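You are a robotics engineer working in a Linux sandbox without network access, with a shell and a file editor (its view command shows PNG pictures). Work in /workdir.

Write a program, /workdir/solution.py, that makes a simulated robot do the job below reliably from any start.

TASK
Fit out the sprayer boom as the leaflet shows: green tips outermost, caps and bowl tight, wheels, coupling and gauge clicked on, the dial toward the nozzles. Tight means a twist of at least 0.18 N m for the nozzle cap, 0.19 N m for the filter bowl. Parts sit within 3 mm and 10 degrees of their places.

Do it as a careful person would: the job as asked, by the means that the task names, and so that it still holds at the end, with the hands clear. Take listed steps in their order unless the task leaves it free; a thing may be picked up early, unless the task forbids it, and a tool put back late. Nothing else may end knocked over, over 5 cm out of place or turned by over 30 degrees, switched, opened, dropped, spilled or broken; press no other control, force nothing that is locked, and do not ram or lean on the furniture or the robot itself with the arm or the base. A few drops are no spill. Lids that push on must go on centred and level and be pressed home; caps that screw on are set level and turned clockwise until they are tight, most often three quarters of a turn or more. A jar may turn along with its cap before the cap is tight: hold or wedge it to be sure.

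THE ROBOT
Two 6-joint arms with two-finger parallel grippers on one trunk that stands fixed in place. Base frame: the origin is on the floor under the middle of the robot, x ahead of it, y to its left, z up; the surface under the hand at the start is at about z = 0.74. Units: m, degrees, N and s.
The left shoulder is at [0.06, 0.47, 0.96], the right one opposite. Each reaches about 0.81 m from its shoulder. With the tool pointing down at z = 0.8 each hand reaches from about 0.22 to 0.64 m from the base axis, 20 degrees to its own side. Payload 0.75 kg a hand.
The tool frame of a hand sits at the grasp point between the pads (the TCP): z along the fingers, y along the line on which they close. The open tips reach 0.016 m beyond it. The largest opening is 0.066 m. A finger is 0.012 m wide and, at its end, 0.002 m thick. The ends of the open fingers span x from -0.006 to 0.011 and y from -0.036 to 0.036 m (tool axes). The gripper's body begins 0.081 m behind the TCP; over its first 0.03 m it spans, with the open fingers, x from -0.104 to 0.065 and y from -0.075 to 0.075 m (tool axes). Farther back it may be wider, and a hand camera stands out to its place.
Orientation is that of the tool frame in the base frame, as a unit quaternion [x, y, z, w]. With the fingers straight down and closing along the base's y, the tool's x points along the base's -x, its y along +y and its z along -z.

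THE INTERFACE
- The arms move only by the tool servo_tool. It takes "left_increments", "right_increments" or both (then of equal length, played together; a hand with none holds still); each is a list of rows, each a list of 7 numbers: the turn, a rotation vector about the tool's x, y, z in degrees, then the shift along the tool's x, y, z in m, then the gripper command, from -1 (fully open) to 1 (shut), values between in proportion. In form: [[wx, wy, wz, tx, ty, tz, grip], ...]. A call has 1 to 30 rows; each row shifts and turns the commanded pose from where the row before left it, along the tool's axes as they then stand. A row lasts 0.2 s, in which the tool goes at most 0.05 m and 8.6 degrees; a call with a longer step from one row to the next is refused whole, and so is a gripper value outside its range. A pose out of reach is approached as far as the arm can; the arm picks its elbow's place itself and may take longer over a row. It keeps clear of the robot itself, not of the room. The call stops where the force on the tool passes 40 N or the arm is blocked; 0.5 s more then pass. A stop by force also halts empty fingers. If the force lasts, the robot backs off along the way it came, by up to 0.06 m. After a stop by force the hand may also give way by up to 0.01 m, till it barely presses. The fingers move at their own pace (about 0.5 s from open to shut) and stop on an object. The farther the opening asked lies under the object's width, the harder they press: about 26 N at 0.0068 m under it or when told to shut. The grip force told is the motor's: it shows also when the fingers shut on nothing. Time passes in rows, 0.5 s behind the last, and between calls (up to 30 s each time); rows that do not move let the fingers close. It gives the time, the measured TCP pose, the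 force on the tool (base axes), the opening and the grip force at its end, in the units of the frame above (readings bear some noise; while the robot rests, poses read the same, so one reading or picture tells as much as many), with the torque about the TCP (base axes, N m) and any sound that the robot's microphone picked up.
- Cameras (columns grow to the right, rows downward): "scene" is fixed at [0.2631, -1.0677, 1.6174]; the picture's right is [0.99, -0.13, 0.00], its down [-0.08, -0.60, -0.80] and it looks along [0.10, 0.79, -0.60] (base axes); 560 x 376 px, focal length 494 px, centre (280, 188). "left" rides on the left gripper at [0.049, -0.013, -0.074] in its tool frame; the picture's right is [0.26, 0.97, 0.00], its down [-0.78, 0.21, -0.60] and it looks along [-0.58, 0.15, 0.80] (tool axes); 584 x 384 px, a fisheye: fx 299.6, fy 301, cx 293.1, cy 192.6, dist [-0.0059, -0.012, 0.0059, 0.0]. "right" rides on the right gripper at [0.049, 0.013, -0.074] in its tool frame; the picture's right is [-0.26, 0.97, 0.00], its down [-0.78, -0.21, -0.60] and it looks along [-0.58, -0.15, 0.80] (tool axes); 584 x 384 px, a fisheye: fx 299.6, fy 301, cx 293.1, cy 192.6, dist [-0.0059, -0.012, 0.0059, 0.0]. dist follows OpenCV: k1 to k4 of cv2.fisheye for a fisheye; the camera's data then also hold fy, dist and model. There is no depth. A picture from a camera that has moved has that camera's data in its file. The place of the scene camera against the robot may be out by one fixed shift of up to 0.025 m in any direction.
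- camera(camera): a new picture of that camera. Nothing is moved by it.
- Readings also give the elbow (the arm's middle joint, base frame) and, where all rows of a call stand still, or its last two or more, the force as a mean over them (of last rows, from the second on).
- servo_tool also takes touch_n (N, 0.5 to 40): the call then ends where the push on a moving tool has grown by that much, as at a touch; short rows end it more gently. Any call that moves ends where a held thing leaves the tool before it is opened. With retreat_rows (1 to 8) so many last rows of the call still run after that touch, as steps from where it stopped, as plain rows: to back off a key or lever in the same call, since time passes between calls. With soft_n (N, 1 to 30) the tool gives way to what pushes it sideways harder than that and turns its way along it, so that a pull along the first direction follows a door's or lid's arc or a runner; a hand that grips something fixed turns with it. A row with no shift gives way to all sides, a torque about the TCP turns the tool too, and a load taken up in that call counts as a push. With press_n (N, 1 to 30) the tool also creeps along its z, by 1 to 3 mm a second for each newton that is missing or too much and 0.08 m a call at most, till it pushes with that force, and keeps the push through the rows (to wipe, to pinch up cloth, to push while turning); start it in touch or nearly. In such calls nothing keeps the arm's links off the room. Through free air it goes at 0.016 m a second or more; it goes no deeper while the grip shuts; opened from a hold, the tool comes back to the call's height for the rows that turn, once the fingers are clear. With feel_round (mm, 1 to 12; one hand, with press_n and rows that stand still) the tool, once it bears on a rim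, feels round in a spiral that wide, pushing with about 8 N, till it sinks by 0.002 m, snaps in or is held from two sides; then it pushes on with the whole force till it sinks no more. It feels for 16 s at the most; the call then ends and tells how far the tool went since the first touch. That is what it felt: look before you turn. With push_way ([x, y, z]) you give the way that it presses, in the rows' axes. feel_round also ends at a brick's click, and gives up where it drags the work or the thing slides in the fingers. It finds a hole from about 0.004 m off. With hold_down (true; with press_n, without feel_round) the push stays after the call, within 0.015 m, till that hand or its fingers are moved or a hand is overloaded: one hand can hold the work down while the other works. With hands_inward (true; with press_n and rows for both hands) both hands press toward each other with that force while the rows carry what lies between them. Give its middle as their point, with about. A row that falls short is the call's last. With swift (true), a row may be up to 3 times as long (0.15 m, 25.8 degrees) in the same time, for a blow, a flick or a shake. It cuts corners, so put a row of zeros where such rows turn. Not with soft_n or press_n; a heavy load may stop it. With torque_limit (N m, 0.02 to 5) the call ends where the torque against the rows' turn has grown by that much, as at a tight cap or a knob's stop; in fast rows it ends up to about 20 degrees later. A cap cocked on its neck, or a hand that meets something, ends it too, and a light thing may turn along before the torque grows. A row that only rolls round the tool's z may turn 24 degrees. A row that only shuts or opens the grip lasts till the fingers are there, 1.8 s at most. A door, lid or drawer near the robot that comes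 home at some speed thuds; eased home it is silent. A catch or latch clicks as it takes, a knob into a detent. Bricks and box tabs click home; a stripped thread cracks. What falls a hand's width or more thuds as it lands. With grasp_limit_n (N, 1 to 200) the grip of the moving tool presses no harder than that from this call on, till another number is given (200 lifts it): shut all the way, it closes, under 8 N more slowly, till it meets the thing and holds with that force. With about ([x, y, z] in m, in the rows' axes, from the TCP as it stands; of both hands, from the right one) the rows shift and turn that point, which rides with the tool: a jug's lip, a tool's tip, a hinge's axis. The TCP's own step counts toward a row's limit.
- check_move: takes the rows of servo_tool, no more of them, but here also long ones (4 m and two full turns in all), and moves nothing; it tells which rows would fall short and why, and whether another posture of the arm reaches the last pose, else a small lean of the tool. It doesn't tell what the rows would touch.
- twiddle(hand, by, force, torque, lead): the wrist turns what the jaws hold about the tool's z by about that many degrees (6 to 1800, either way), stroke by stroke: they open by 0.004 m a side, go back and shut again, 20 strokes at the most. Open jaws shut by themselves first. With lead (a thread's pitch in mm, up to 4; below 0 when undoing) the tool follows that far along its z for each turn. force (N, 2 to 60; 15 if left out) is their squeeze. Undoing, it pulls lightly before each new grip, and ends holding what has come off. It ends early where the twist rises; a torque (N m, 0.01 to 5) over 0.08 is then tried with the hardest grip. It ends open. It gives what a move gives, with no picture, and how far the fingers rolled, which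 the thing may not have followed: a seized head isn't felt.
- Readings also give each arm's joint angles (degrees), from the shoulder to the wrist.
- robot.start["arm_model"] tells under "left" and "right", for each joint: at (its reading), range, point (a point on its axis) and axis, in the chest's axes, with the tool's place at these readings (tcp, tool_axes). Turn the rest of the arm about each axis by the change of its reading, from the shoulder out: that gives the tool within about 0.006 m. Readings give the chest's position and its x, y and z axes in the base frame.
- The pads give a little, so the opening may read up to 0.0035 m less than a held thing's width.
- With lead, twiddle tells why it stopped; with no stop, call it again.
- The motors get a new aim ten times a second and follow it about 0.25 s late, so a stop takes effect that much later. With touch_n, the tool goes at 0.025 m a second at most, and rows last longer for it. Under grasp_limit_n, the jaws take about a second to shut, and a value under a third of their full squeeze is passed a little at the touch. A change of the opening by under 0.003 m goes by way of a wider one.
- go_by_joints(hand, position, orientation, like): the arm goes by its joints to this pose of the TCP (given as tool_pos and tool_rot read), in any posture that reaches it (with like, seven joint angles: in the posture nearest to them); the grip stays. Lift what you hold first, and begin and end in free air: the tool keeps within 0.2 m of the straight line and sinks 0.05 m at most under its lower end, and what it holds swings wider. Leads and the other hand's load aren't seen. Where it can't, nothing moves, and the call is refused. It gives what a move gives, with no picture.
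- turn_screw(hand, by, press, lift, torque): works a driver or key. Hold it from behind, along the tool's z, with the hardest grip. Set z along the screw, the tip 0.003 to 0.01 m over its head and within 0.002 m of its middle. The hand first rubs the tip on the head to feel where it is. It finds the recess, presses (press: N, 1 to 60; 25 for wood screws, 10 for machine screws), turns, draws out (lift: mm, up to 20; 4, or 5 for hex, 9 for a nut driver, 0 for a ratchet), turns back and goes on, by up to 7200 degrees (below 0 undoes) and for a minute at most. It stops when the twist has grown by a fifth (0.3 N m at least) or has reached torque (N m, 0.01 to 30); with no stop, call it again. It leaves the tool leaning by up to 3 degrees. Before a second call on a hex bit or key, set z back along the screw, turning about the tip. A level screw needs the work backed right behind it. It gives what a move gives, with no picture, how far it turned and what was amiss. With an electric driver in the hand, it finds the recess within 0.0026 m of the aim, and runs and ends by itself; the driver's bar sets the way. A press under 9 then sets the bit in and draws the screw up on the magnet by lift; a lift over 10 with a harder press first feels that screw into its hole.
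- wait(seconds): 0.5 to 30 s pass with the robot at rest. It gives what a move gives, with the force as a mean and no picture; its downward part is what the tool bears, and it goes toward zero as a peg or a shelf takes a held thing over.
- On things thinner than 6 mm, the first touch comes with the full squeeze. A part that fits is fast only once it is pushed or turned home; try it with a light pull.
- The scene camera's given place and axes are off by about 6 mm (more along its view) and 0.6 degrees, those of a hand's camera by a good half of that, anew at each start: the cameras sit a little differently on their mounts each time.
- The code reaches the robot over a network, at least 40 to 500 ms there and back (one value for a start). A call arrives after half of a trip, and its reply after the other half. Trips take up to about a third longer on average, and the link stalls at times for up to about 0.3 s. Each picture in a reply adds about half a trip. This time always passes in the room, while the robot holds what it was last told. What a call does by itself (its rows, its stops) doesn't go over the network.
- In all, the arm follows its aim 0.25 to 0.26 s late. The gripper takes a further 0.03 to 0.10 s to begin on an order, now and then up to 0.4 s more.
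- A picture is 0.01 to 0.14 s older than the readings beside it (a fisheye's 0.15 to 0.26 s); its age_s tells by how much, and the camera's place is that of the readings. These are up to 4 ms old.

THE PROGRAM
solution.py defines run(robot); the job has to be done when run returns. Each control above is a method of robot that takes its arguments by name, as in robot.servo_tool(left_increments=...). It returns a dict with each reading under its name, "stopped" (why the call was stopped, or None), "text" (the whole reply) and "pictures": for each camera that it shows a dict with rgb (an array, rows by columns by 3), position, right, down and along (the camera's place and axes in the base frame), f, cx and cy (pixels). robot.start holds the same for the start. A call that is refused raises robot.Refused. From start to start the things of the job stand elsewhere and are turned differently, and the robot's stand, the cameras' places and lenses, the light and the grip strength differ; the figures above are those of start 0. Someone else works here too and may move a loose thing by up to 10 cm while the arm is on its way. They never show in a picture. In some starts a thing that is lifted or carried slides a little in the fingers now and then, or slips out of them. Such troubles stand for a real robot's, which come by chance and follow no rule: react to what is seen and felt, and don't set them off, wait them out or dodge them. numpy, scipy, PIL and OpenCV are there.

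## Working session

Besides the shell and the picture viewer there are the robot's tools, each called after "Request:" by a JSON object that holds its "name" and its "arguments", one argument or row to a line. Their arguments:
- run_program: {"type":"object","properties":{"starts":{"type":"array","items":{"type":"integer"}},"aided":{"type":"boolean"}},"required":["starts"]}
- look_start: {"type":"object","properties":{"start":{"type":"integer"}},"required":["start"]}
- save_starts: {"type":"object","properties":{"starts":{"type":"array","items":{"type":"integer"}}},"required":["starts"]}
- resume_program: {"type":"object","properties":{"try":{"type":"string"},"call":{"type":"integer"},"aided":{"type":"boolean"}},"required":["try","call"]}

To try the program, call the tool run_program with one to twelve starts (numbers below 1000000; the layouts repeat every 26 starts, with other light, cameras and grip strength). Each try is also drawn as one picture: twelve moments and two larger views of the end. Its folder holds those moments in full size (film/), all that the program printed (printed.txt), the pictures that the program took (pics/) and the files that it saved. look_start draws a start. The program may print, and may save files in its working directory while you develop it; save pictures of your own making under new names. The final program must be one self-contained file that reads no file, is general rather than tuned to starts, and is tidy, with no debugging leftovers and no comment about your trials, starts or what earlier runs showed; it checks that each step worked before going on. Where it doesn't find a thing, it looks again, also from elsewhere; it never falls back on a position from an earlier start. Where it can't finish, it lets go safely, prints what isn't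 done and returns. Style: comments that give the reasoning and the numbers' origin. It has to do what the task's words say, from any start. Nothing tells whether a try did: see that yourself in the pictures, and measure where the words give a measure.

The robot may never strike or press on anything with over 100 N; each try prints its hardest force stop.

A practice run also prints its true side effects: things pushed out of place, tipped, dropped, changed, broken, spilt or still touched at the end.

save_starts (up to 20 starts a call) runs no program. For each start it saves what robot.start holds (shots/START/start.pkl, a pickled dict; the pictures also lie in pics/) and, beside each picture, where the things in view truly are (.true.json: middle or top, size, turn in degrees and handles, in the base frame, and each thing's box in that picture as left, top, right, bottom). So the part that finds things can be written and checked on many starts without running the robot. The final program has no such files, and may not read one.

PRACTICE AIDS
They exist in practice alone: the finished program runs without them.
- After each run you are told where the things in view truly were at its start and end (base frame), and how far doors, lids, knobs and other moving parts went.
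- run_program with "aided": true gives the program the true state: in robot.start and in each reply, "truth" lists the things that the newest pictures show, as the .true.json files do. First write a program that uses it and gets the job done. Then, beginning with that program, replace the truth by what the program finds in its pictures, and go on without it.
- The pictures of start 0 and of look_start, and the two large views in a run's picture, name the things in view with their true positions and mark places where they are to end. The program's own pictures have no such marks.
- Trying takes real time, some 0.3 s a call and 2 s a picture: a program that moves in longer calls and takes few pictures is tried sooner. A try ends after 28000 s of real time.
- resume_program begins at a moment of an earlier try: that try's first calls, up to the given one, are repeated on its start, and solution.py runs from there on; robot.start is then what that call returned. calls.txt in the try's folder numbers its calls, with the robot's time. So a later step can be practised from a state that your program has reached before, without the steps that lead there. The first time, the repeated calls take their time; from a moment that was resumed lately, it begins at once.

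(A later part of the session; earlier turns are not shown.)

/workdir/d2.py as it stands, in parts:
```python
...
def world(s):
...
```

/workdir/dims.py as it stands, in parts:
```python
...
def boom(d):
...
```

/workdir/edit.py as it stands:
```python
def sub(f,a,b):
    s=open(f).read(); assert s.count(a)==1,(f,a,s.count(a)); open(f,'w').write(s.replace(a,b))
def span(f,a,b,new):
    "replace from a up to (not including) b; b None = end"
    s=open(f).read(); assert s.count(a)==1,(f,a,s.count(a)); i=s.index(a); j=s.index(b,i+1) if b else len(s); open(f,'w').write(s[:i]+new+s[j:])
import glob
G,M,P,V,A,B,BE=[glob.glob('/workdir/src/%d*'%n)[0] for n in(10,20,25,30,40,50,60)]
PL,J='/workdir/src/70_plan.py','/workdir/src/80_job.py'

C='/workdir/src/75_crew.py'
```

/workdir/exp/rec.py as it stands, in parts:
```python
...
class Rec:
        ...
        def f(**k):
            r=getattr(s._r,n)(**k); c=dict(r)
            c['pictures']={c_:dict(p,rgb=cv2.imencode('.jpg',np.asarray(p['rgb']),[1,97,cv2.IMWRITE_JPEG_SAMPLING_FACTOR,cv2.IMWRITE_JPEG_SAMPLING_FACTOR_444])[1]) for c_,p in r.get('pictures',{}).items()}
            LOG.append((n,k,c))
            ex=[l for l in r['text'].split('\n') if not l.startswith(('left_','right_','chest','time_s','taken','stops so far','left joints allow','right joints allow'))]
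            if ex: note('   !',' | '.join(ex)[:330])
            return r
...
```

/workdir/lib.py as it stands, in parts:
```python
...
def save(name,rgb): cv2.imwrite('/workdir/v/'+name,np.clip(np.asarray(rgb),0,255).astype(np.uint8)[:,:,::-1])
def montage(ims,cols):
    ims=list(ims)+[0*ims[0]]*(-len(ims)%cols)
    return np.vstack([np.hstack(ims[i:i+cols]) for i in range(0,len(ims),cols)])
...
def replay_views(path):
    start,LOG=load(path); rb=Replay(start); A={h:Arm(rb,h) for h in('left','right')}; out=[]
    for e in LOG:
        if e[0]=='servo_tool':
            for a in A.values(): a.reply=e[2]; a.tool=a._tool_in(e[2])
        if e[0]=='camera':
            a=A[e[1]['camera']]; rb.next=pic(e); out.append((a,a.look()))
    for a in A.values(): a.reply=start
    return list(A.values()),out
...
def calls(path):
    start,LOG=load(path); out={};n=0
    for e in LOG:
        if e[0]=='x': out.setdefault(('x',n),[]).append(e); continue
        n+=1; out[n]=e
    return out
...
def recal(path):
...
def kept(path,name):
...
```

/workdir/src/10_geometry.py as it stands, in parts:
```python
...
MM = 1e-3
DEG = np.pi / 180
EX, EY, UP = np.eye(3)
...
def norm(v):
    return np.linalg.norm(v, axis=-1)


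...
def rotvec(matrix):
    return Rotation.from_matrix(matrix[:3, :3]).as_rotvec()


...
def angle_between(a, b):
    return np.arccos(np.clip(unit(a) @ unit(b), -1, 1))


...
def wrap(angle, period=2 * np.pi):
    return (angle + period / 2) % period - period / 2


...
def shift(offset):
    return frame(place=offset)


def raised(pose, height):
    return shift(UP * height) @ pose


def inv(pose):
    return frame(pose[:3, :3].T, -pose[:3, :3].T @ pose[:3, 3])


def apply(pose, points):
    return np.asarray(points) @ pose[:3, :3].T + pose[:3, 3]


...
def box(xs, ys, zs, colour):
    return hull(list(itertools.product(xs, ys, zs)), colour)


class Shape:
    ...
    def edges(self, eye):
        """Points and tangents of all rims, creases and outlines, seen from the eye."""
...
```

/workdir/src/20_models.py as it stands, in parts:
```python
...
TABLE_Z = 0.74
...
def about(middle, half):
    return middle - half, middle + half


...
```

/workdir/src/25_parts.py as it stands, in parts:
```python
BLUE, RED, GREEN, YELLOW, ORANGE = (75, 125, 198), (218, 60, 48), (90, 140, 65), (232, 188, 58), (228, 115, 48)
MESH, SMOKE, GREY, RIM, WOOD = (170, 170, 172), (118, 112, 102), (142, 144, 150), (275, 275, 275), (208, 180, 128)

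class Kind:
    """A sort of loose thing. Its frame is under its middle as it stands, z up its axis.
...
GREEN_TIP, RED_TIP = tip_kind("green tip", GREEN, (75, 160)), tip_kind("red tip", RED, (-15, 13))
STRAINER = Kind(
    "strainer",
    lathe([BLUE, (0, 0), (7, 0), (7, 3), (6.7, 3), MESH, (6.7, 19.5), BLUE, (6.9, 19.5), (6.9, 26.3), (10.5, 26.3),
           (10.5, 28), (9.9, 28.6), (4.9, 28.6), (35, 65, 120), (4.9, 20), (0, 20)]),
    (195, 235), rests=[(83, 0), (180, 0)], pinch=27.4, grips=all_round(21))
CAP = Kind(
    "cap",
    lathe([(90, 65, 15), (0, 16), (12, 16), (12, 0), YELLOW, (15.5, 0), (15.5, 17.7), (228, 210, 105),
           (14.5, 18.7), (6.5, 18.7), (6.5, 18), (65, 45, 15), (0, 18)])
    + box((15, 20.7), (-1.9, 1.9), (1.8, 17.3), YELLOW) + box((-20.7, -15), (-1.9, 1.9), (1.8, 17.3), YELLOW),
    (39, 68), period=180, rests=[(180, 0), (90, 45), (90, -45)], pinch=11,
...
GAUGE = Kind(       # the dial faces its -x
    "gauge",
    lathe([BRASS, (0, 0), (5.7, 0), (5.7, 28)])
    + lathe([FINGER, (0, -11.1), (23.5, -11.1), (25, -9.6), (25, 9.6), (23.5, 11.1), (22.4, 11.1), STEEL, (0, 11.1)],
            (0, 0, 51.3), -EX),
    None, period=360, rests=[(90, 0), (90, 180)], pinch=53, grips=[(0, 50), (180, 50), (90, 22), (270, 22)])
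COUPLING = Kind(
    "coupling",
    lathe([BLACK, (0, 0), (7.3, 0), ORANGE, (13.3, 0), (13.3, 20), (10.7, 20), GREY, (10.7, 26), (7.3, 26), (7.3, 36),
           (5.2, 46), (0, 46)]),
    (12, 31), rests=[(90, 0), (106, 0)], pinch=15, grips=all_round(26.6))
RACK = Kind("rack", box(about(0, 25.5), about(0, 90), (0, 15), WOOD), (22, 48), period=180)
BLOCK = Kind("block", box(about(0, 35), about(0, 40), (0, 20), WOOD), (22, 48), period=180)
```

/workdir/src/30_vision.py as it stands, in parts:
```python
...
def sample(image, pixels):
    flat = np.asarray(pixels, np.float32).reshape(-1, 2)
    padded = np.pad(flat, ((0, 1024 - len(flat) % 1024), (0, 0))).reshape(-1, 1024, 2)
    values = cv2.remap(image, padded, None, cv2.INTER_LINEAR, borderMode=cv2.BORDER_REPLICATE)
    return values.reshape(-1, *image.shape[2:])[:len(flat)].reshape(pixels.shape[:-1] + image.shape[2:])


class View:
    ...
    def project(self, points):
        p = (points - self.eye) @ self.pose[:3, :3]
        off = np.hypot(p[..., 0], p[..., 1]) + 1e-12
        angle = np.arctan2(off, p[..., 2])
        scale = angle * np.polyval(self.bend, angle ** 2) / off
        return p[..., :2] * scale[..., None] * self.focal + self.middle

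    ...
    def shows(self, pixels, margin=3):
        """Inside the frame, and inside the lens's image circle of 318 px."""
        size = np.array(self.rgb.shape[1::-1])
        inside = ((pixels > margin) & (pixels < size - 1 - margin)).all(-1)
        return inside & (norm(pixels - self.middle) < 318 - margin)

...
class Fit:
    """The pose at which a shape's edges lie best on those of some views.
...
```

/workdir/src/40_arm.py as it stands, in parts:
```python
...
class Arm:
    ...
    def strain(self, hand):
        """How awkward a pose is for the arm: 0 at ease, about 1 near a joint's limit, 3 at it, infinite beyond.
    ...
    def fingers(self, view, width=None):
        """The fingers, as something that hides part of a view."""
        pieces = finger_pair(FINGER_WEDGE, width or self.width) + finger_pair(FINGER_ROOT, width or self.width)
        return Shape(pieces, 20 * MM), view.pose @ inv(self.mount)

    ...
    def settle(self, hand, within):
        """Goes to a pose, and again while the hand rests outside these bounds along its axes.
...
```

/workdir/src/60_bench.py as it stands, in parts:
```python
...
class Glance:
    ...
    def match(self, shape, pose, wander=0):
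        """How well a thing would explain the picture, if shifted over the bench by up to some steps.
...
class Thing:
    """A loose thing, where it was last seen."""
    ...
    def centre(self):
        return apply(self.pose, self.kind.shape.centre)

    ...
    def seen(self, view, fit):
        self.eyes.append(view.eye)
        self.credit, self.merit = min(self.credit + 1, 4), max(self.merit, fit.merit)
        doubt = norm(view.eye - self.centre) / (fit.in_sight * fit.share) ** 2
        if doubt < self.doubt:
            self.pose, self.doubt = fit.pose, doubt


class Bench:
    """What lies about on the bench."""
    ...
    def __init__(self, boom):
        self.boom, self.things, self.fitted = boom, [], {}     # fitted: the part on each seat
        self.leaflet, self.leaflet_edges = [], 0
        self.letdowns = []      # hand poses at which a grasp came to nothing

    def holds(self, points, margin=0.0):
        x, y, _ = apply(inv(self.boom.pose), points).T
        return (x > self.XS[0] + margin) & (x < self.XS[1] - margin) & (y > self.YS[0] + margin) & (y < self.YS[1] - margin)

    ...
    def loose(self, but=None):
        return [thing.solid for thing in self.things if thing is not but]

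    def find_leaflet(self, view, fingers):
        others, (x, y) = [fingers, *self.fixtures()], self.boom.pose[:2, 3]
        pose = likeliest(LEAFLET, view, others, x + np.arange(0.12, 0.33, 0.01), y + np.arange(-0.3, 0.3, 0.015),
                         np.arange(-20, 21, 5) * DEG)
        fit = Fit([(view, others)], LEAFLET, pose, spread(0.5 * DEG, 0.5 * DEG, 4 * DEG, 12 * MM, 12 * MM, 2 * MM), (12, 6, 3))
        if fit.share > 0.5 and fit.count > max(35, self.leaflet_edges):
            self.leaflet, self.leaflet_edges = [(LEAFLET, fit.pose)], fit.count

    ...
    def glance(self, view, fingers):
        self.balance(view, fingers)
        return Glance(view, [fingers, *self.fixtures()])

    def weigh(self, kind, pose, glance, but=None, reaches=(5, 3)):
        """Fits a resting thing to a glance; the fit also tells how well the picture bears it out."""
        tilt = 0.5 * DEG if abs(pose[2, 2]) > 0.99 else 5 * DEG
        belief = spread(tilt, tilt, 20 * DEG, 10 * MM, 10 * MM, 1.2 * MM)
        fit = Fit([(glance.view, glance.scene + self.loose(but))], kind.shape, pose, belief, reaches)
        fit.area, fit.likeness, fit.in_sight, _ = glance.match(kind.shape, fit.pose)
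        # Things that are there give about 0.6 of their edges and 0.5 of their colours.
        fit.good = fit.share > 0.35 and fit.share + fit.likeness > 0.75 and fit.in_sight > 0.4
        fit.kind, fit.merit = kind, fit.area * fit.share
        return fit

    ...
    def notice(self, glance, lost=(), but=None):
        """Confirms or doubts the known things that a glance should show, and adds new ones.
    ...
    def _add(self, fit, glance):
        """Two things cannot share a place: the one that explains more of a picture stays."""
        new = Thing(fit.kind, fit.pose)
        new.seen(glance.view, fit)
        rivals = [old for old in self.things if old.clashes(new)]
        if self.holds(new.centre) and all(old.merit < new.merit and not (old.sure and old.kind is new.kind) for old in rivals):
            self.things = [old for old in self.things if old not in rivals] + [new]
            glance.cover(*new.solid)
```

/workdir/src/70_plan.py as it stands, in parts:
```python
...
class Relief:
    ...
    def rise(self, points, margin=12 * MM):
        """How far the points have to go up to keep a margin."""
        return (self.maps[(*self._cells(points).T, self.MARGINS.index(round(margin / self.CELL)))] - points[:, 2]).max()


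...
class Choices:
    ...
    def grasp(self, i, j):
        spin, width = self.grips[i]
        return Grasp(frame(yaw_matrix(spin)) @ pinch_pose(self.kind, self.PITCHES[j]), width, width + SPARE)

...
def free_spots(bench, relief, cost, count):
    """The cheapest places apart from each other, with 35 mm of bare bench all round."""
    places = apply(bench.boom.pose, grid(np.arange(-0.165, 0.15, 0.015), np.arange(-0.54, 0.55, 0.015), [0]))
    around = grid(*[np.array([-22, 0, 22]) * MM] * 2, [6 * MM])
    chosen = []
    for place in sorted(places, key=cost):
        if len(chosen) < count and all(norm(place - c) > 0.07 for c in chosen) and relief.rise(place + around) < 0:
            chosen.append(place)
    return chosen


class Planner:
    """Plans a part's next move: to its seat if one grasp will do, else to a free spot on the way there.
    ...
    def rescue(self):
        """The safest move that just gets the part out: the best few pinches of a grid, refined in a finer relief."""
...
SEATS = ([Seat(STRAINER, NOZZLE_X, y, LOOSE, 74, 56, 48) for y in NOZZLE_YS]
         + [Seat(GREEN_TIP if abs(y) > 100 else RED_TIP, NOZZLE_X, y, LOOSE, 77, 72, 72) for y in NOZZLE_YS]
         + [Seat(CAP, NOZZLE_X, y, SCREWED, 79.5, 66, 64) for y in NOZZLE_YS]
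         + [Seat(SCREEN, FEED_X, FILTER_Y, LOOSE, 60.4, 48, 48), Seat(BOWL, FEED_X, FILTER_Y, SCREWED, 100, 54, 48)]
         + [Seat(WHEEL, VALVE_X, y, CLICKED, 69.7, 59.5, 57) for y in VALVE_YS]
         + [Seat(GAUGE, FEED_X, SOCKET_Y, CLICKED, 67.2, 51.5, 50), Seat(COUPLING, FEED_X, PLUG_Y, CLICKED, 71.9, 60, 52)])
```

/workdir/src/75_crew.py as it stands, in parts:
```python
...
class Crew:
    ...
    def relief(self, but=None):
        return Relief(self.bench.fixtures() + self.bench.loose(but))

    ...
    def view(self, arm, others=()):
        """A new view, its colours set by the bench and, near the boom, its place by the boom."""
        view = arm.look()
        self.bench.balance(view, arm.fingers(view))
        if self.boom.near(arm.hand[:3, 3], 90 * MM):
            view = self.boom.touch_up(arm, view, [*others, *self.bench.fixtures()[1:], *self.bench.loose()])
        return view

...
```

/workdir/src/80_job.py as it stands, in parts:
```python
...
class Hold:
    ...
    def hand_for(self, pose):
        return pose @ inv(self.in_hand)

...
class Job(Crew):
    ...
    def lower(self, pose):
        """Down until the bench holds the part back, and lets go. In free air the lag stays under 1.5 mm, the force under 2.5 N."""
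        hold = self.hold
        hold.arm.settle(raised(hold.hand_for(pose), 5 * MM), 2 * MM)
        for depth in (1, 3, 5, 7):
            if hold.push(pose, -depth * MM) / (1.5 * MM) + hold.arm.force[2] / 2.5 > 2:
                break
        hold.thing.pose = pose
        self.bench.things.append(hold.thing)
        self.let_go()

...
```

View /workdir/v/a.png

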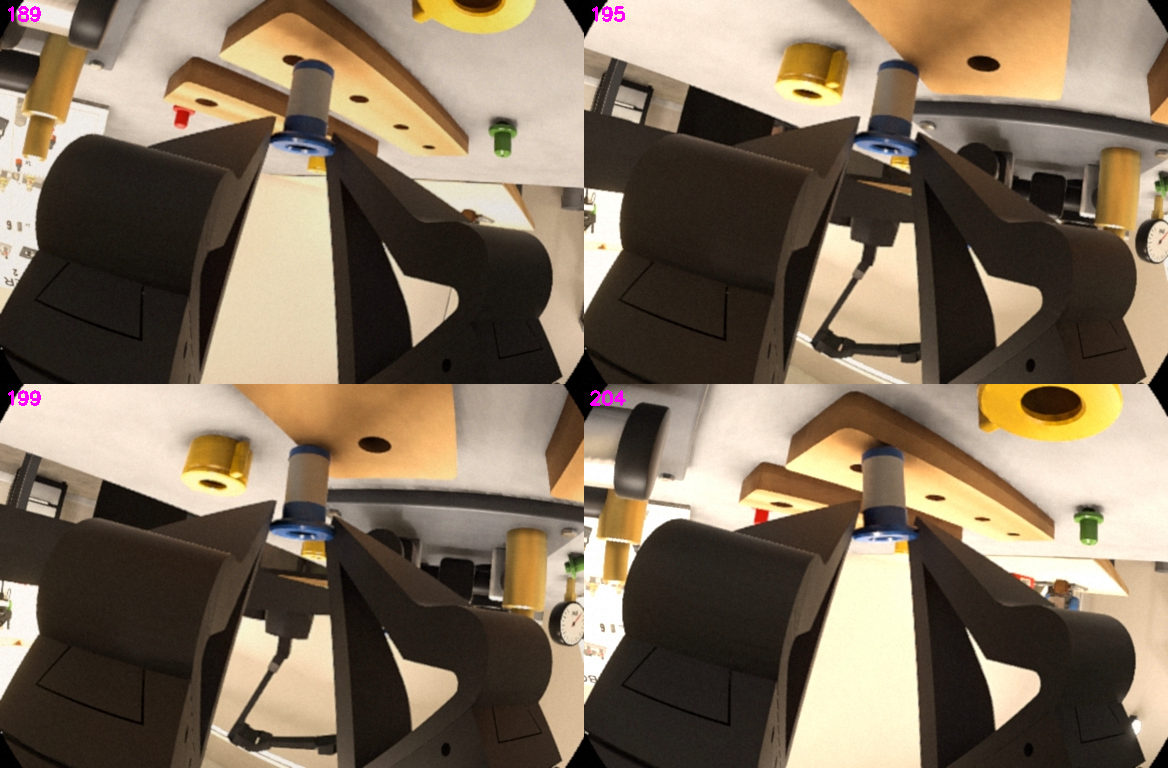

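```bash
cd /workdir && grep -H "surveyed" runs/01[456]_start*/note.txt | sed -E 's/runs.//; s/_start/:/; s/.note.txt//; s/surveyed [0-9.]+ \[[^]]*\]//; s/\.0//g' | tr -d "'()," | tr -s ' '; grep -h "search" runs/016_start116/note.txt | sed -E 's/np.int64//g' | tr -d '(),' | head -20
```

```text
014:19:[41] [block [63 -360] rack [64 325]]
014:20:[55] [rack [63 325] block [63 -360] rack [-22 323]]
014:21:[44] [block [63 -360] rack [62 327] rack [-23 327]]
014:22:[41] [block [74 -351] rack [64 326] rack [-21 326]]
014:23:[42] [rack [64 325] block [62 -360] rack [-22 324]]
014:24:[70] [block [65 -361] rack [62 326]]
014:26:[42] [rack [64 326] block [63 -360] rack [-21 325]]
014:29:[56] [rack [64 325] rack [-21 326] block [63 -360]]
014:34:[65] [rack [64 326] block [63 -360] rack [-22 324]]
014:35:[40] [rack [63 326] block [63 -360] rack [-24 325]]
014:39:[40] [block [63 -360] rack [63 324] rack [-23 325]]
014:53:[36] [rack [64 325] rack [64 326] block [60 -360] rack [-11 316]]
015:37:[45] [rack [64 325] block [62 -361] rack [-20 325]]
015:39:[38] [block [63 -360] rack [63 326] rack [-23 323]]
015:41:[43] [rack [64 325] rack [-23 325] block [64 -360]]
015:42:[70] [rack [64 326] block [65 -360]]
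015:53:[36] [rack [64 326] block [60 -360] rack [-11 316]]
015:56:[43] [rack [63 326] rack [-22 323] block [63 -360]]
015:57:[69] [rack [62 324] block [63 -360] rack [-25 324]]
015:64:[34] [rack [64 325] rack [-21 325] block [63 -361]]
015:65:[56] [block [63 -360] rack [62 324] rack [-25 323]]
015:69:[45] [block [62 -359] rack [57 324] rack [-27 324]]
015:70:[44] [rack [64 326] rack [-40 299] block [61 -359]]
015:90:[43] [rack [63 324] rack [-22 324] block [61 -361]]
016:105:[36] [rack [64 325] block [60 -360] rack [-10 318]]
016:109:[68] [rack [62 326] block [63 -359] rack [-24 325]]
016:116:[45] [rack [64 326] block [63 -361] rack [-22 325]]
016:122:[50] [rack [64 326] rack [-39 311] block [61 -359]]
016:53:[36] [rack [64 325] block [60 -360] rack [-11 316]]
016:56:[43] [rack [63 325] rack [-22 324] block [63 -360]]
016:57:[69] [rack [63 326] block [63 -359] rack [-24 325]]
016:64:[34] [rack [64 325] rack [-22 325] block [63 -361]]
016:70:[44] [rack [64 326] rack [-41 299] block [62 -359]]
016:79:[36] [rack [64 326] rack [-12 316] block [60 -360]]
016:83:[51] [rack [63 326] block [63 -361] rack [-23 325]]
016:96:[65] [rack [64 326] rack [-40 308] block [60 -361]]
[36]   search right [ 0.56 -0.36] 0.36 [2 1 3 2 2 4 1 1 2 1 1]
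[38]   search right [ 0.56 -0.36] 0.31 [2 1 3 2 2 4 1 1 2 1 1]
[40]   search right [ 0.56 -0.48] 0.27 [2 1 3 2 2 4 1 1 2 1 1]
[43]   search left [0.37 0.48] 0.23 [2 1 3 2 2 4 1 1 2 1 1]
[45]   search left [0.47 0.48] 0.2 [2 1 4 2 2 4 1 1 2 1 1]
[211]   search left [0.47 0.12] 0.09 [2 1 0 2 2 4 1 1 2 1 1]
[213]   search left [0.37 0.12] 0.07 [2 1 1 2 2 4 1 1 2 1 1]
[219]   search left [0.47 0.12] 0.09 [2 1 0 2 2 4 1 1 2 1 1]
[221]   search left [0.37 0.12] 0.07 [2 1 0 2 2 4 1 1 2 1 1]
[223]   search left [0.37 0.12] 0.06 [2 1 1 2 2 4 1 1 2 1 1]
[373]   search left [0.47 0.  ] 0.11 [3 1 0 0 0 4 1 1 2 1 1]
[375]   search left [0.47 0.  ] 0.09 [3 1 0 0 0 4 1 1 2 1 1]
[377]   search left [0.47 0.  ] 0.08 [3 1 0 0 0 4 1 1 2 1 1]
[379]   search left [0.47 0.  ] 0.07 [3 1 0 1 0 4 1 1 2 1 1]
```

```bash
cd /workdir && export OMP_NUM_THREADS=1; cat > e5.py <<'E'
from lib import *
for a in sys.argv[1:]:
    path='runs/'+a.replace(':','_start'); arms,B,V=recal(path); be=Bench(B); be.KINDS=(RACK,BLOCK,CAP,COUPLING); last=None; o=[]; C=calls(path); w={}; t0=time.time()
    W={};cur={'left':.066,'right':.066}
    for n in sorted(k for k in C if isinstance(k,int)):
        if C[n][0]=='servo_tool': cur={h:C[n][2][h+'_width'] for h in cur}
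        W[n]=cur
    for n,(arm,v) in V.items():
        if n>330: break
        if W[n][arm.side]<.06: continue
        be.notice(be.glance(v,arm.fingers(v,W[n][arm.side])))
        now=sorted((t.kind.name[0],*(apply(inv(B.pose),t.centre)[:2]/MM).round().astype(int).tolist(),round(wrap(rotvec(inv(B.pose)@t.pose)[2],np.pi)/DEG)) for t in be.things if not t.kind.grips)
        if last is None or len(now)!=len(last) or any(abs(np.subtract(p[1:],q[1:])).max()>4 for p,q in zip(now,last)):
            o.append(f'{n}:'+' '.join('%s%d,%d,%d'%x for x in now if not last or x not in last)+('(-)' if last and len(now)<len(last) else '')); last=now
    print(a,round(time.time()-t0),'s',' | '.join(o),'=> END',now)
E
python3 - <<'E'
from lib import *
seen=set()
for p in ('runs/016_start116','runs/016_start57'):
  for e in calls(p).values():
    if isinstance(e,tuple):
        for t in e[2].get('truth') or []:
            if 'block' in t['name'] and t['name'] not in seen: seen.add(t['name']); print(t)
E
(python3 e5.py 016:53 016:116 015:42 & python3 e5.py 016:70 014:19 014:22; wait)
```

```text
{'name': 'tip block', 'centre': [0.45, 0.245, 0.747], 'size': [0.18, 0.05, 0.014], 'yaw': -90.0, 'tilt': 0, 'foot_top_z': [0.74, 0.754]}
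{'name': 'gauge block', 'centre': [0.535, -0.44, 0.75], 'size': [0.08, 0.07, 0.021], 'yaw': -90.0, 'tilt': 0, 'foot_top_z': [0.74, 0.761]}
016:53 36 s 3:r-11,316,3 r64,325,0 | 5:b64,-363,1 | 22:(-) | 30:b63,-362,0 r-11,317,3 | 181:b60,-360,0 r70,338,-1 | 222:r-12,318,3 => END [('b', 60, -360, 0), ('r', -13, 316, 3), ('r', 64, 325, 0), ('r', 70, 338, -1)]
016:116 42 s 3:r64,324,0 | 5:b63,-362,1 | 13:r-22,325,0 r64,325,0 | 153:b63,-361,0 r75,344,-1 | 211:r-20,326,0 | 230:r-21,326,0 r65,326,0(-) => END [('b', 63, -361, 0), ('r', -21, 326, 0), ('r', 65, 326, 0)]
015:42 46 s 3:r64,326,0 | 26:r-22,328,0 | 28:b64,-361,0 | 30:(-) | 34:r271,-193,-4 | 39:b65,-360,0(-) | 43:r-20,299,0 | 58:(-) | 60:r-23,324,0 | 62:(-) | 296:b317,-194,-39 r63,325,0 => END [('b', 65, -360, 0), ('b', 317, -194, -39), ('r', 63, 325, 0)]
016:70 35 s 3:r63,323,0 | 9:r-41,299,-3 r65,324,0 | 28:b64,-360,0 r64,326,0 | 47:b62,-359,0 r-34,306,-3 => END [('b', 62, -359, 0), ('r', -36, 310, -3), ('r', 64, 326, 0)]
014:19 34 s 3: | 5:b64,-361,0 | 11:r64,325,0 | 43:b-10,274,-1 b63,-360,0 | 65:r-22,337,0 r62,324,0 | 87:(-) | 89:r-21,279,0 | 150:r-22,325,0 => END [('b', 63, -360, 0), ('r', -24, 324, 0), ('r', 63, 325, 0)]
014:22 35 s 3: | 5:b75,-353,-2 | 11:r-25,325,0 r63,326,0 | 150:b75,-353,-1 r-20,325,0 r67,325,0 => END [('b', 75, -353, -1), ('r', -20, 325, 0), ('r', 64, 325, 0)]
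```

```bash
cd /workdir && export OMP_NUM_THREADS=1; python3 - <<'E'
from lib import *
ims=[]
for a,ns in (('015:42',(3,13,26,30,58,62)),('014:19',(3,11,13))):
    path='runs/'+a.replace(':','_start'); arms,B,V=recal(path); be=Bench(B)
    for n in ns:
        arm,v=V[n]; g=be.glance(v,arm.fingers(v,.066)); o=[]
        for x in (-22,63):
            pose=B.pose@shift((x*MM,.325,0)); f=be.weigh(RACK,pose,g); o.append(np.array([f.share,f.likeness,f.in_sight,f.merit*1e3]))
        print(a,n,*o); ims.append(cv2.resize(np.clip(v.rgb,0,255).astype(np.uint8),None,fx=.7,fy=.7))
save('a.png',montage(ims,3))
E
```

```text
015:42 3 [ 0.48 -0.14  0.78 -0.24] [0.74 0.35 0.99 1.15]
015:42 13 [0.54 0.05 0.96 0.14] [0.78 0.45 1.   1.61]
015:42 26 [0.64 0.6  1.   1.25] [0.77 0.8  0.9  1.81]
015:42 30 [ 0.55 -0.06  1.   -0.14] [0.77 0.43 0.87 1.14]
015:42 58 [ 0.52 -0.06  0.9  -0.14] [0.6  0.2  0.39 0.24]
015:42 62 [ 0.54 -0.16  1.   -0.43] [0.27 0.14 0.83 0.16]
014:19 3 [0.7  0.46 0.14 0.23] [0.66 0.4  0.11 0.15]
014:19 11 [0.32 0.09 0.9  0.11] [0.8  0.52 1.   1.78]
014:19 13 [0. 0. 0. 0.] [0.63 0.59 0.15 0.26]
```

View /workdir/v/a.png

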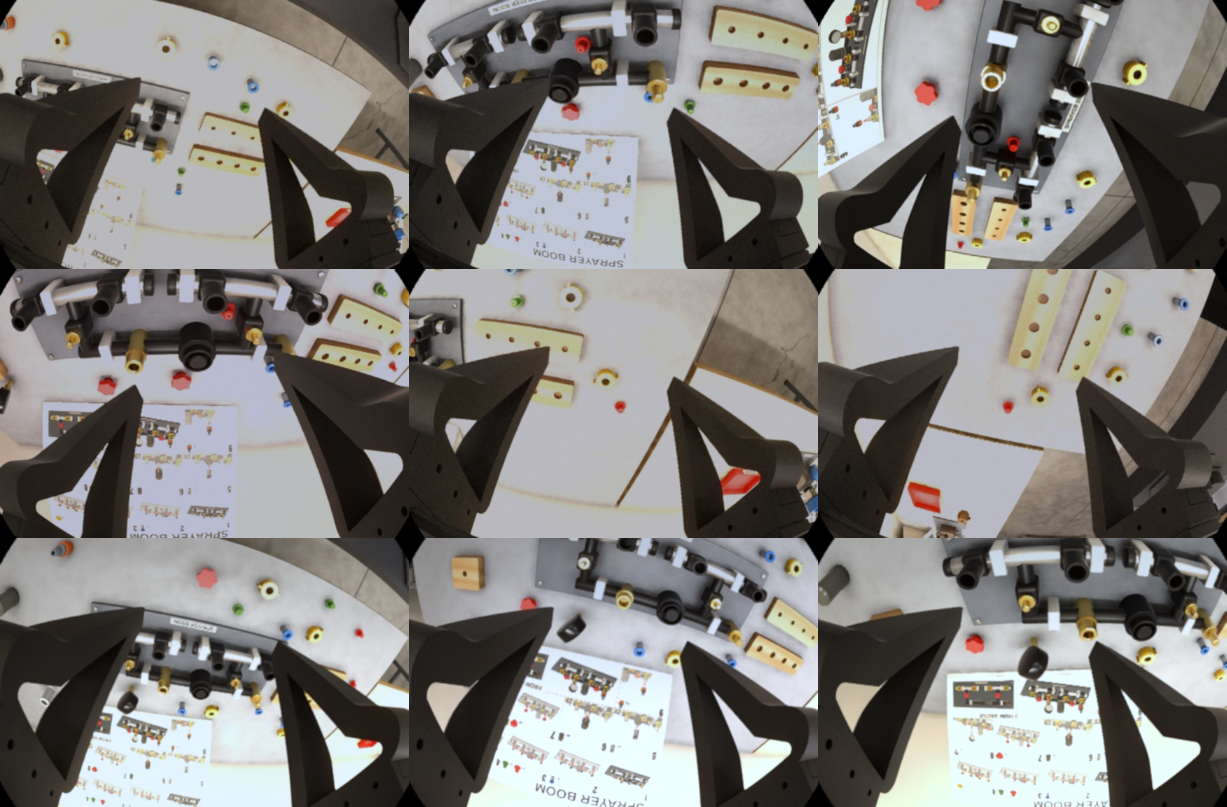

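```bash
cd /workdir && export OMP_NUM_THREADS=1; cat > e6.py <<'E'
from lib import *
cols=[(208,180,128),(205,186,140),(205,190,150),(203,192,158),(202,194,165)]
KS=[[Kind("rack", box(about(0, 25.5), about(0, 90), (0, 15), c), (22, 48), period=180),Kind("block", box(about(0, 35), about(0, 40), (0, 20), c), (22, 48), period=180)] for c in cols]
R=[[],[],[]]; H=[[],[],[]]
for a in ('015:42','014:19','014:24','016:53','016:70','016:116','016:83','014:22'):
    path='runs/'+a.replace(':','_start'); arms,B,V=recal(path); be=Bench(B)
    for n,(arm,v) in V.items():
        if n>45: break
        g=be.glance(v,arm.fingers(v,.066))
        for i,(x,y) in enumerate(((-22,325),(63,325),(63,-360))):
            pose=B.pose@shift((x*MM,y*MM,0)); c=apply(pose,(.012,0,.016))
            if norm(c-v.eye)>.55 or not v.shows(v.project(c)): continue
            m=[g.match(k[i==2].shape,pose) for k in KS]
            if m[0][2]>.7: R[i].append([x[1] for x in m]); H[i].append(cv2.cvtColor(sample(v.rgb,v.project(c[None]))[None],cv2.COLOR_RGB2HSV)[0,0])
for r,h in zip(R,H): print(len(r),'\n',np.percentile(r,[5,25,50],axis=0),np.percentile(h,[8,50,92],axis=0).T.ravel())
E
python3 e6.py
```

```text
49 
 [[-0.37 -0.29 -0.23 -0.17 -0.12]
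 [-0.02  0.12  0.17  0.25  0.28]
 [ 0.13  0.28  0.38  0.43  0.47]] [ 37.96  71.87 250.4    0.02   0.16   0.34 151.21 199.08 220.16]
69 
 [[0.26 0.4  0.48 0.54 0.55]
 [0.43 0.57 0.62 0.67 0.67]
 [0.58 0.7  0.74 0.75 0.74]] [ 34.14  42.34  56.53   0.29   0.39   0.48 184.81 197.88 220.22]
46 
 [[0.39 0.5  0.54 0.56 0.55]
 [0.62 0.7  0.71 0.69 0.66]
 [0.72 0.79 0.81 0.77 0.72]] [ 34.89  47.53  63.93   0.22   0.32   0.5  145.06 203.16 230.28]
```

```bash
cd /workdir && export OMP_NUM_THREADS=1; cat > ed10.py <<'E'
from edit import *
sub(P,"(208, 180, 128)","(203, 191, 156)")
s=open(P).read().replace("WOOD), (22, 48)","WOOD), (22, 64)"); open(P,'w').write(s)
sub(BE,'''        doubt = norm(view.eye - self.centre) / (fit.in_sight * fit.share) ** 2
''','''        # A part is best placed by a near view; a rack, of which that shows only a piece, by the fullest.
        doubt = norm(view.eye - self.centre) / (fit.in_sight * fit.share) ** 2 if self.kind.grips else -fit.merit
''')
sub(BE,'''        fit = Fit([(glance.view, glance.scene + self.loose(but))], kind.shape, pose, belief, reaches)
''','''        reaches = reaches if kind.grips else (20, 10, *reaches)     # a large thing's first guess is cruder
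        fit = Fit([(glance.view, glance.scene + self.loose(but))], kind.shape, pose, belief, reaches)
''')
E
python3 ed10.py; (python3 e5.py 016:53 016:116 015:42 014:24 & python3 e5.py 016:70 014:19 014:22 015:69; wait)
```

```text
016:70 42 s 3:r-39,308,-3 r64,324,0 | 7:b302,65,-14 r65,324,0 | 13:r-40,304,-3 r64,325,0 r295,-92,-1 | 28:b64,-361,0 | 30:r-39,309,-3 | 217:b62,-362,0 r283,-65,2 | 236:r308,-31,1 | 322:r-37,308,-3 r307,121,-14(-) => END [('b', 62, -362, 0), ('r', -37, 308, -3), ('r', 64, 325, 0), ('r', 307, 121, -14)]
014:19 30 s 3: | 5:b64,-362,0 b304,-41,-14 r279,-215,3 | 11:b64,-361,0 r-25,325,2 r64,325,0 | 13:b302,-50,-18 | 17:(-) | 22:r279,-207,2 | 28:(-) | 30:b305,-23,-13 r278,-241,2 | 108:r-21,326,0(-) | 112:b300,-69,-18 | 129:(-) | 177:r-24,323,0(-) | 216:b303,-45,-13 | 321:(-) => END [('b', 64, -361, 0), ('r', -24, 323, 0), ('r', 64, 325, 0)]
014:22 28 s 3: | 5:b75,-354,-3 r297,-203,3 | 11:b74,-352,-2 r-22,325,0 r63,326,0 | 13:b306,-88,-19 r298,-243,2 | 17:b305,-97,-17 | 22:r296,-193,2 | 28:(-) => END [('b', 74, -352, -2), ('r', -20, 325, 0), ('r', 64, 326, 0), ('r', 296, -193, 2)]
015:69 32 s 3: | 5:b65,-363,1 r268,-32,-9 | 9:(-) | 11:b63,-358,0 r-26,326,2 r63,327,0 | 13:r270,2,-9 | 15:r266,-34,-10 | 39:b63,-361,0 r-28,324,0 r57,324,0 | 43:b300,134,-24 | 69:b348,161,-27 | 71:b296,83,-26 | 116:(-) | 159:b311,-6,-10 | 181:b377,162,-33 | 275:b314,91,-28 r270,-57,-10 => END [('b', 63, -361, 0), ('b', 314, 91, -28), ('b', 377, 162, -33), ('r', -28, 324, 0), ('r', 57, 324, 0), ('r', 270, -57, -10)]
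016:53 34 s 3:r-11,315,3 r64,324,0 | 5:b63,-362,0 r280,-166,-4 | 13:b310,-37,-24 r-12,316,3 r64,325,0 | 24:r-12,317,3 r271,-143,-4 | 26:(-) | 32:(-) | 34:b285,-201,-3 | 38:b305,-56,-23 | 40:b314,-48,-24 => END [('b', 63, -362, 0), ('b', 284, -200, -3), ('b', 314, -48, -24), ('r', -12, 318, 3), ('r', 64, 325, 0)]
016:116 35 s 3:r-22,324,0 r64,324,0 | 5:b61,-361,0 r292,-91,2 | 13:r-22,325,0 r303,-11,-11 | 34:b63,-361,0 b315,-168,-86 | 36:(-) | 48:b62,-361,0 r313,-184,3 | 312:(-) => END [('b', 62, -361, 0), ('r', -22, 325, 0), ('r', 64, 324, 0), ('r', 313, -184, 3)]
015:42 32 s 3:r64,326,0 | 5:r306,-47,-23 | 7:r-22,327,0 | 13:r-22,325,0 r63,325,0(-) | 22:b285,-190,73 r305,-39,-23 | 28:b64,-361,0 r-22,326,0 | 32:b282,-252,86 | 50:b63,-360,0(-) | 145:r269,-219,-4 | 167:(-) | 250:r299,-25,-19 | 293:(-) => END [('b', 63, -360, 0), ('r', -22, 326, 0), ('r', 63, 325, 0), ('r', 269, -219, -4)]
014:24 43 s 3:r-22,326,0 | 5:b66,-363,1 b309,-32,-11 r295,-203,6 | 7:r63,325,0 | 9:(-) | 13:b303,-42,-26 r-23,326,1 r63,326,0 | 165:b-107,-3,-4 b65,-362,0 r-25,322,-1 | 207:(-) | 233:b-110,-12,-2 | 254:(-) | 277:(-) | 295:b319,-23,-13 | 316:b298,-58,-11 => END [('b', 65, -362, 0), ('b', 298, -58, -11), ('r', -25, 322, -1), ('r', 63, 326, 0), ('r', 295, -203, 6)]
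```

```bash
cd /workdir && export OMP_NUM_THREADS=1; cat > e7.py <<'E'
from lib import *
old=Bench._add; T=[];F=[]
def add(self,fit,g):
    if not fit.kind.grips:
        p=apply(inv(self.boom.pose),fit.pose[:3,3])[:2]/MM
        (T if min(norm(p-q) for q in ([(-22,325),(63,325)] if fit.kind is RACK else [(63,-360)]))<35 else F).append((fit.kind.name[0],*p.round().astype(int).tolist(),*np.round(100*np.array([fit.share,fit.likeness,fit.in_sight])).astype(int).tolist()))
    old(self,fit,g)
Bench._add=add
for a in sys.argv[1:]:
    path='runs/'+a.replace(':','_start'); arms,B,V=recal(path); be=Bench(B); be.KINDS=(RACK,BLOCK,CAP,COUPLING); C=calls(path)
    for n,(arm,v) in V.items():
        if n<36 and be.leaflet_edges<60 and v.shows(v.project(apply(B.pose,.22*EX))): be.find_leaflet(v,arm.fingers(v,.066))
    W={};cur={'left':.066,'right':.066}
    for n in sorted(k for k in C if isinstance(k,int)):
        if C[n][0]=='servo_tool': cur={h:C[n][2][h+'_width'] for h in cur}
        W[n]=cur
    for n,(arm,v) in V.items():
        if n<330 and W[n][arm.side]>.06: be.notice(be.glance(v,arm.fingers(v,W[n][arm.side])))
print('TRUE',str([t[3:] for t in T]).replace(', ',' ')); print('FALSE',str(F).replace(', ',' ').replace("'",''))
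E
(python3 e7.py 016:53 016:116 015:42 014:24 & python3 e7.py 016:70 014:19 014:22 015:69; wait)
```

```text
TRUE [(78 69 100) (76 28 100) (74 83 100) (78 77 100) (77 75 100) (43 49 90) (68 79 100) (51 59 100) (75 83 100) (67 62 100) (62 74 100) (71 78 65) (46 60 100) (71 82 100) (76 76 100) (40 42 96)]
FALSE [(r -253 368 42 34 74) (r 50 623 72 29 100) (r 90 -621 39 37 92) (r -42 -743 66 46 100) (r -196 -744 55 50 100) (r 137 -622 39 39 84) (r -259 25 44 61 87) (r -316 -242 39 39 62) (r -252 -315 44 53 100) (b 313 187 39 61 81) (r -251 -258 41 43 100) (b -261 -286 52 57 100) (r -252 122 42 33 55) (r -4 -623 37 41 100) (b -202 -643 37 43 100) (r -73 761 52 52 45) (b -266 -231 39 68 100) (b -269 -215 35 66 100) (b 290 10 39 63 55) (r -257 -491 46 41 100) (r 127 -364 36 44 100) (r -17 -623 37 42 100) (r 131 -356 39 48 98) (r 269 626 76 26 75) (r 187 625 62 17 47) (b 357 23 37 65 59) (r -137 631 40 45 100) (b -269 -106 36 61 100) (b 30 -374 47 54 100) (b 340 -11 50 62 57) (b -35 -633 38 51 70) (b 20 -355 38 54 100) (b -273 -348 51 64 73) (b -96 632 36 47 81) (b -269 665 45 67 100) (r -104 635 45 36 70)]
TRUE [(73 77 92) (76 83 100) (74 75 71) (76 74 59) (76 79 99) (71 54 75) (76 79 82) (77 79 68) (73 74 61) (73 57 99) (77 56 99) (74 57 99) (73 61 57) (75 60 66) (60 37 72) (73 78 100) (53 57 100) (52 51 89) (36 57 100) (48 41 100) (57 57 100) (70 58 40) (78 74 100) (55 39 50)]
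FALSE [(r 49 622 66 23 92) (b -46 633 44 43 84) (r -46 624 62 27 62) (r 169 624 73 45 44) (r -7 272 49 36 75) (r -255 206 42 42 86) (r -256 -172 54 50 68) (r -7 265 57 67 74) (b 136 -637 42 40 66) (r 133 -627 38 42 100) (b 135 -635 40 37 93) (r -253 507 53 30 54) (b -265 -221 58 51 100) (b 104 -303 44 39 65) (b 203 -633 40 45 66) (r 52 -313 49 54 56) (r 118 -340 61 17 99) (r -253 372 38 42 97) (r 163 -622 42 33 100) (r -256 513 39 54 100) (b -265 -45 35 67 100) (r -257 -98 44 57 100) (b 353 21 39 64 77) (r -24 622 52 32 42) (r -253 -193 35 49 55) (r -252 -158 37 42 66) (r -253 -204 37 49 58) (b -251 -654 52 52 88) (b 322 42 54 61 74) (b 206 -641 38 52 100) (r 14 -625 41 51 100) (r 14 -625 41 51 100) (r -307 -150 43 42 100) (r -306 -130 37 50 100) (b -84 637 41 47 91) (b 307 41 39 65 82) (b -302 50 35 57 78) (b -107 -3 39 52 46) (b -264 -1 50 82 45) (r -142 613 42 55 100) (r -148 638 36 57 100) (b -270 72 36 64 93) (b -110 -12 36 39 92) (r 25 -802 69 84 100) (b -264 -453 39 53 100) (r 24 -800 71 84 100) (b -264 -449 36 52 100) (b 267 52 46 73 51) (b 285 57 52 66 74)]
```

```bash
cd /workdir && export OMP_NUM_THREADS=1; cat > ed11.py <<'E'
from edit import *
sub(BE,'''        # Things that are there give about 0.6 of their edges and 0.5 of their colours.
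        fit.good = fit.share > 0.35 and''','''        # Parts that are there give about 0.6 of their edges and 0.5 of their colours, the plain racks 0.75 of their edges.
        fit.good = fit.share > (0.35 if kind.grips else 0.55) and''')
sub(BE,'''        """Two things cannot share a place: the one that explains more of a picture stays."""''','''        """Two things cannot share a place: the one that explains more of a picture stays.

        What is sure gives way only to a part of another kind.
        """''')
sub(BE,'''        if self.holds(new.centre) and all(old.merit < new.merit and not (old.sure and old.kind is new.kind) for old in rivals):
''','''        stays = any(old.merit >= new.merit or old.sure and (old.kind is new.kind or not new.kind.grips) for old in rivals)
        if self.holds(new.centre) and not stays:
''')
sub(BE,'''        self.letdowns = []      # hand poses at which a grasp came to nothing
''','''        self.letdowns = []      # hand poses at which a grasp came to nothing
        self.bumps = []         # places that looked bare, but where something was in the way
''')
sub(PL,'''        if len(chosen) < count and all(norm(place - c) > 0.07 for c in chosen) and relief.rise(place + around) < 0:
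''','''        apart = len(chosen) < count and all(norm(place - other) > 0.07 for other in chosen + bench.bumps)
        if apart and relief.rise(place + around) < 0:
''')
sub(J,'''        hold.arm.settle(raised(hold.hand_for(pose), 5 * MM), 2 * MM)
''','''        try:
            hold.arm.settle(raised(hold.hand_for(pose), 5 * MM), 2 * MM)
        except Trouble:
            self.bench.bumps = self.bench.bumps[-1:] + [pose[:3, 3]]
            raise
''')
E
python3 ed11.py; cat > e8.py <<'E'
from d2 import *
arms,B,be=world(12); P=kept('runs/016_start116','green tip'); _,B2,_=recal('runs/016_start116')
th=[t for t in be.things if t.kind is GREEN_TIP and t.centre[0]>.55][0]
be.things=[t for t in be.things if t is th or t.kind not in (STRAINER,GREEN_TIP,RED_TIP)]
be.fitted={q:Thing(q.kind,q.pose(B.pose)) for q in SEATS[:7]}
def show(pl,m):
    if m.cost==np.inf: print('inf'); return
    h=pl.start@m.grasp.pose; print(round(m.cost,1),m.arm.side,'relay' if m.end is not None else 'rescue','skew',round(wrap(angle_between(h[:3,1],pl.start[:3,2]),90*DEG)/DEG),'lean',round(angle_between(h[:3,2],-UP)/DEG),'ytilt',h[2,1].round(2),'tip',m.grasp.pose[:3,3]/MM,'open',round(m.grasp.opening/MM,1),'strain',round(m.arm.strain(h),1),'z',((h[2,3]-TABLE_Z)/MM).round(1))
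if __name__=='__main__':
  for n,drop in ((355,None),(404,None),(404,GAUGE)):
    th.pose=B.pose@inv(B2.pose)@[p for m,v,p in P if m==n][0]; be.things=[t for t in be.things if t.kind is not drop]
    print(n,th.centre.round(3).tolist(),th.pose[:3,2]); pl=Planner(arms,be,th,SEATS[7]); print([p.costs.min() for p in pl.picks]); show(pl,pl.rescue())
E
time python3 e8.py
```

```text
355 [0.587, 0.014, 0.747] [ 0.88  0.35 -0.31]
[np.float64(inf), np.float64(inf)]
6.2 left rescue skew -23 lean 32 ytilt -0.4 tip [ 0.94 -1.11  9.04] open 24.4 strain 1.1 z 8.7
404 [0.686, -0.068, 0.749] [ 0.94 -0.09 -0.34]
[np.float64(inf), np.float64(inf)]
inf
404 [0.686, -0.068, 0.749] [ 0.94 -0.09 -0.34]
[np.float64(inf), np.float64(inf)]
inf
real	0m29.354s
user	0m28.772s
sys	0m0.508s
```

```bash
cd /workdir && ls src bak && wc -l src/* && cat build.sh && cat lint.py | head -50
```

```text
bak:
src_012
src_013
src_014
src_015
src_016

src:
10_geometry.py
20_models.py
25_parts.py
30_vision.py
40_arm.py
50_boom.py
60_bench.py
70_plan.py
75_crew.py
80_job.py
   226 src/10_geometry.py
    78 src/20_models.py
    84 src/25_parts.py
   162 src/30_vision.py
   250 src/40_arm.py
    96 src/50_boom.py
   284 src/60_bench.py
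   344 src/70_plan.py
   182 src/75_crew.py
   556 src/80_job.py
  2262 total
#!/bin/bash
# build.sh exp/eN.py -> dev build; build.sh final -> clean build
cd /workdir
if [ "$1" = final ]; then cat src/*.py | grep -v '#D$' > solution.py; else cat src/*.py exp/rec.py $1 > solution.py; fi
python3 -m py_compile solution.py && wc -l solution.py
import ast,builtins,sys,symtable,re
src=open('solution.py').read(); top=symtable.symtable(src,'s','exec'); defined={s.get_name() for s in top.get_symbols() if s.is_assigned() or s.is_imported() or s.is_namespace()}
def walk(t):
    for s in t.get_symbols():
        if s.is_referenced() and s.is_global() and s.get_name() not in defined and not hasattr(builtins,s.get_name()): print('undefined',s.get_name(),t.get_name())
    for c in t.get_children(): walk(c)
walk(top)
tree=ast.parse(src); import numpy as np,cv2,itertools,functools,contextlib,collections,copy
made={n.attr for n in ast.walk(tree) if isinstance(n,ast.Attribute) and isinstance(n.ctx,ast.Store)}|{n.name for n in ast.walk(tree) if isinstance(n,(ast.FunctionDef,ast.ClassDef))}|{t.id for c in ast.walk(tree) if isinstance(c,(ast.ClassDef,ast.Module)) for a in c.body if isinstance(a,ast.Assign) for t in ast.walk(a.targets[0]) if isinstance(t,ast.Name)}
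known=set().union(*(dir(m) for m in(np,np.linalg,np.ndarray,cv2,itertools,functools,contextlib,collections,copy,re,list,dict,set,str)))
used={n.attr for n in ast.walk(tree) if isinstance(n,ast.Attribute) and isinstance(n.ctx,ast.Load)}; names={n.id for n in ast.walk(tree) if isinstance(n,ast.Name) and isinstance(n.ctx,ast.Load)}
print('unknown attrs',sorted(used-made-known)); print('unused',sorted(made-used-names))
```

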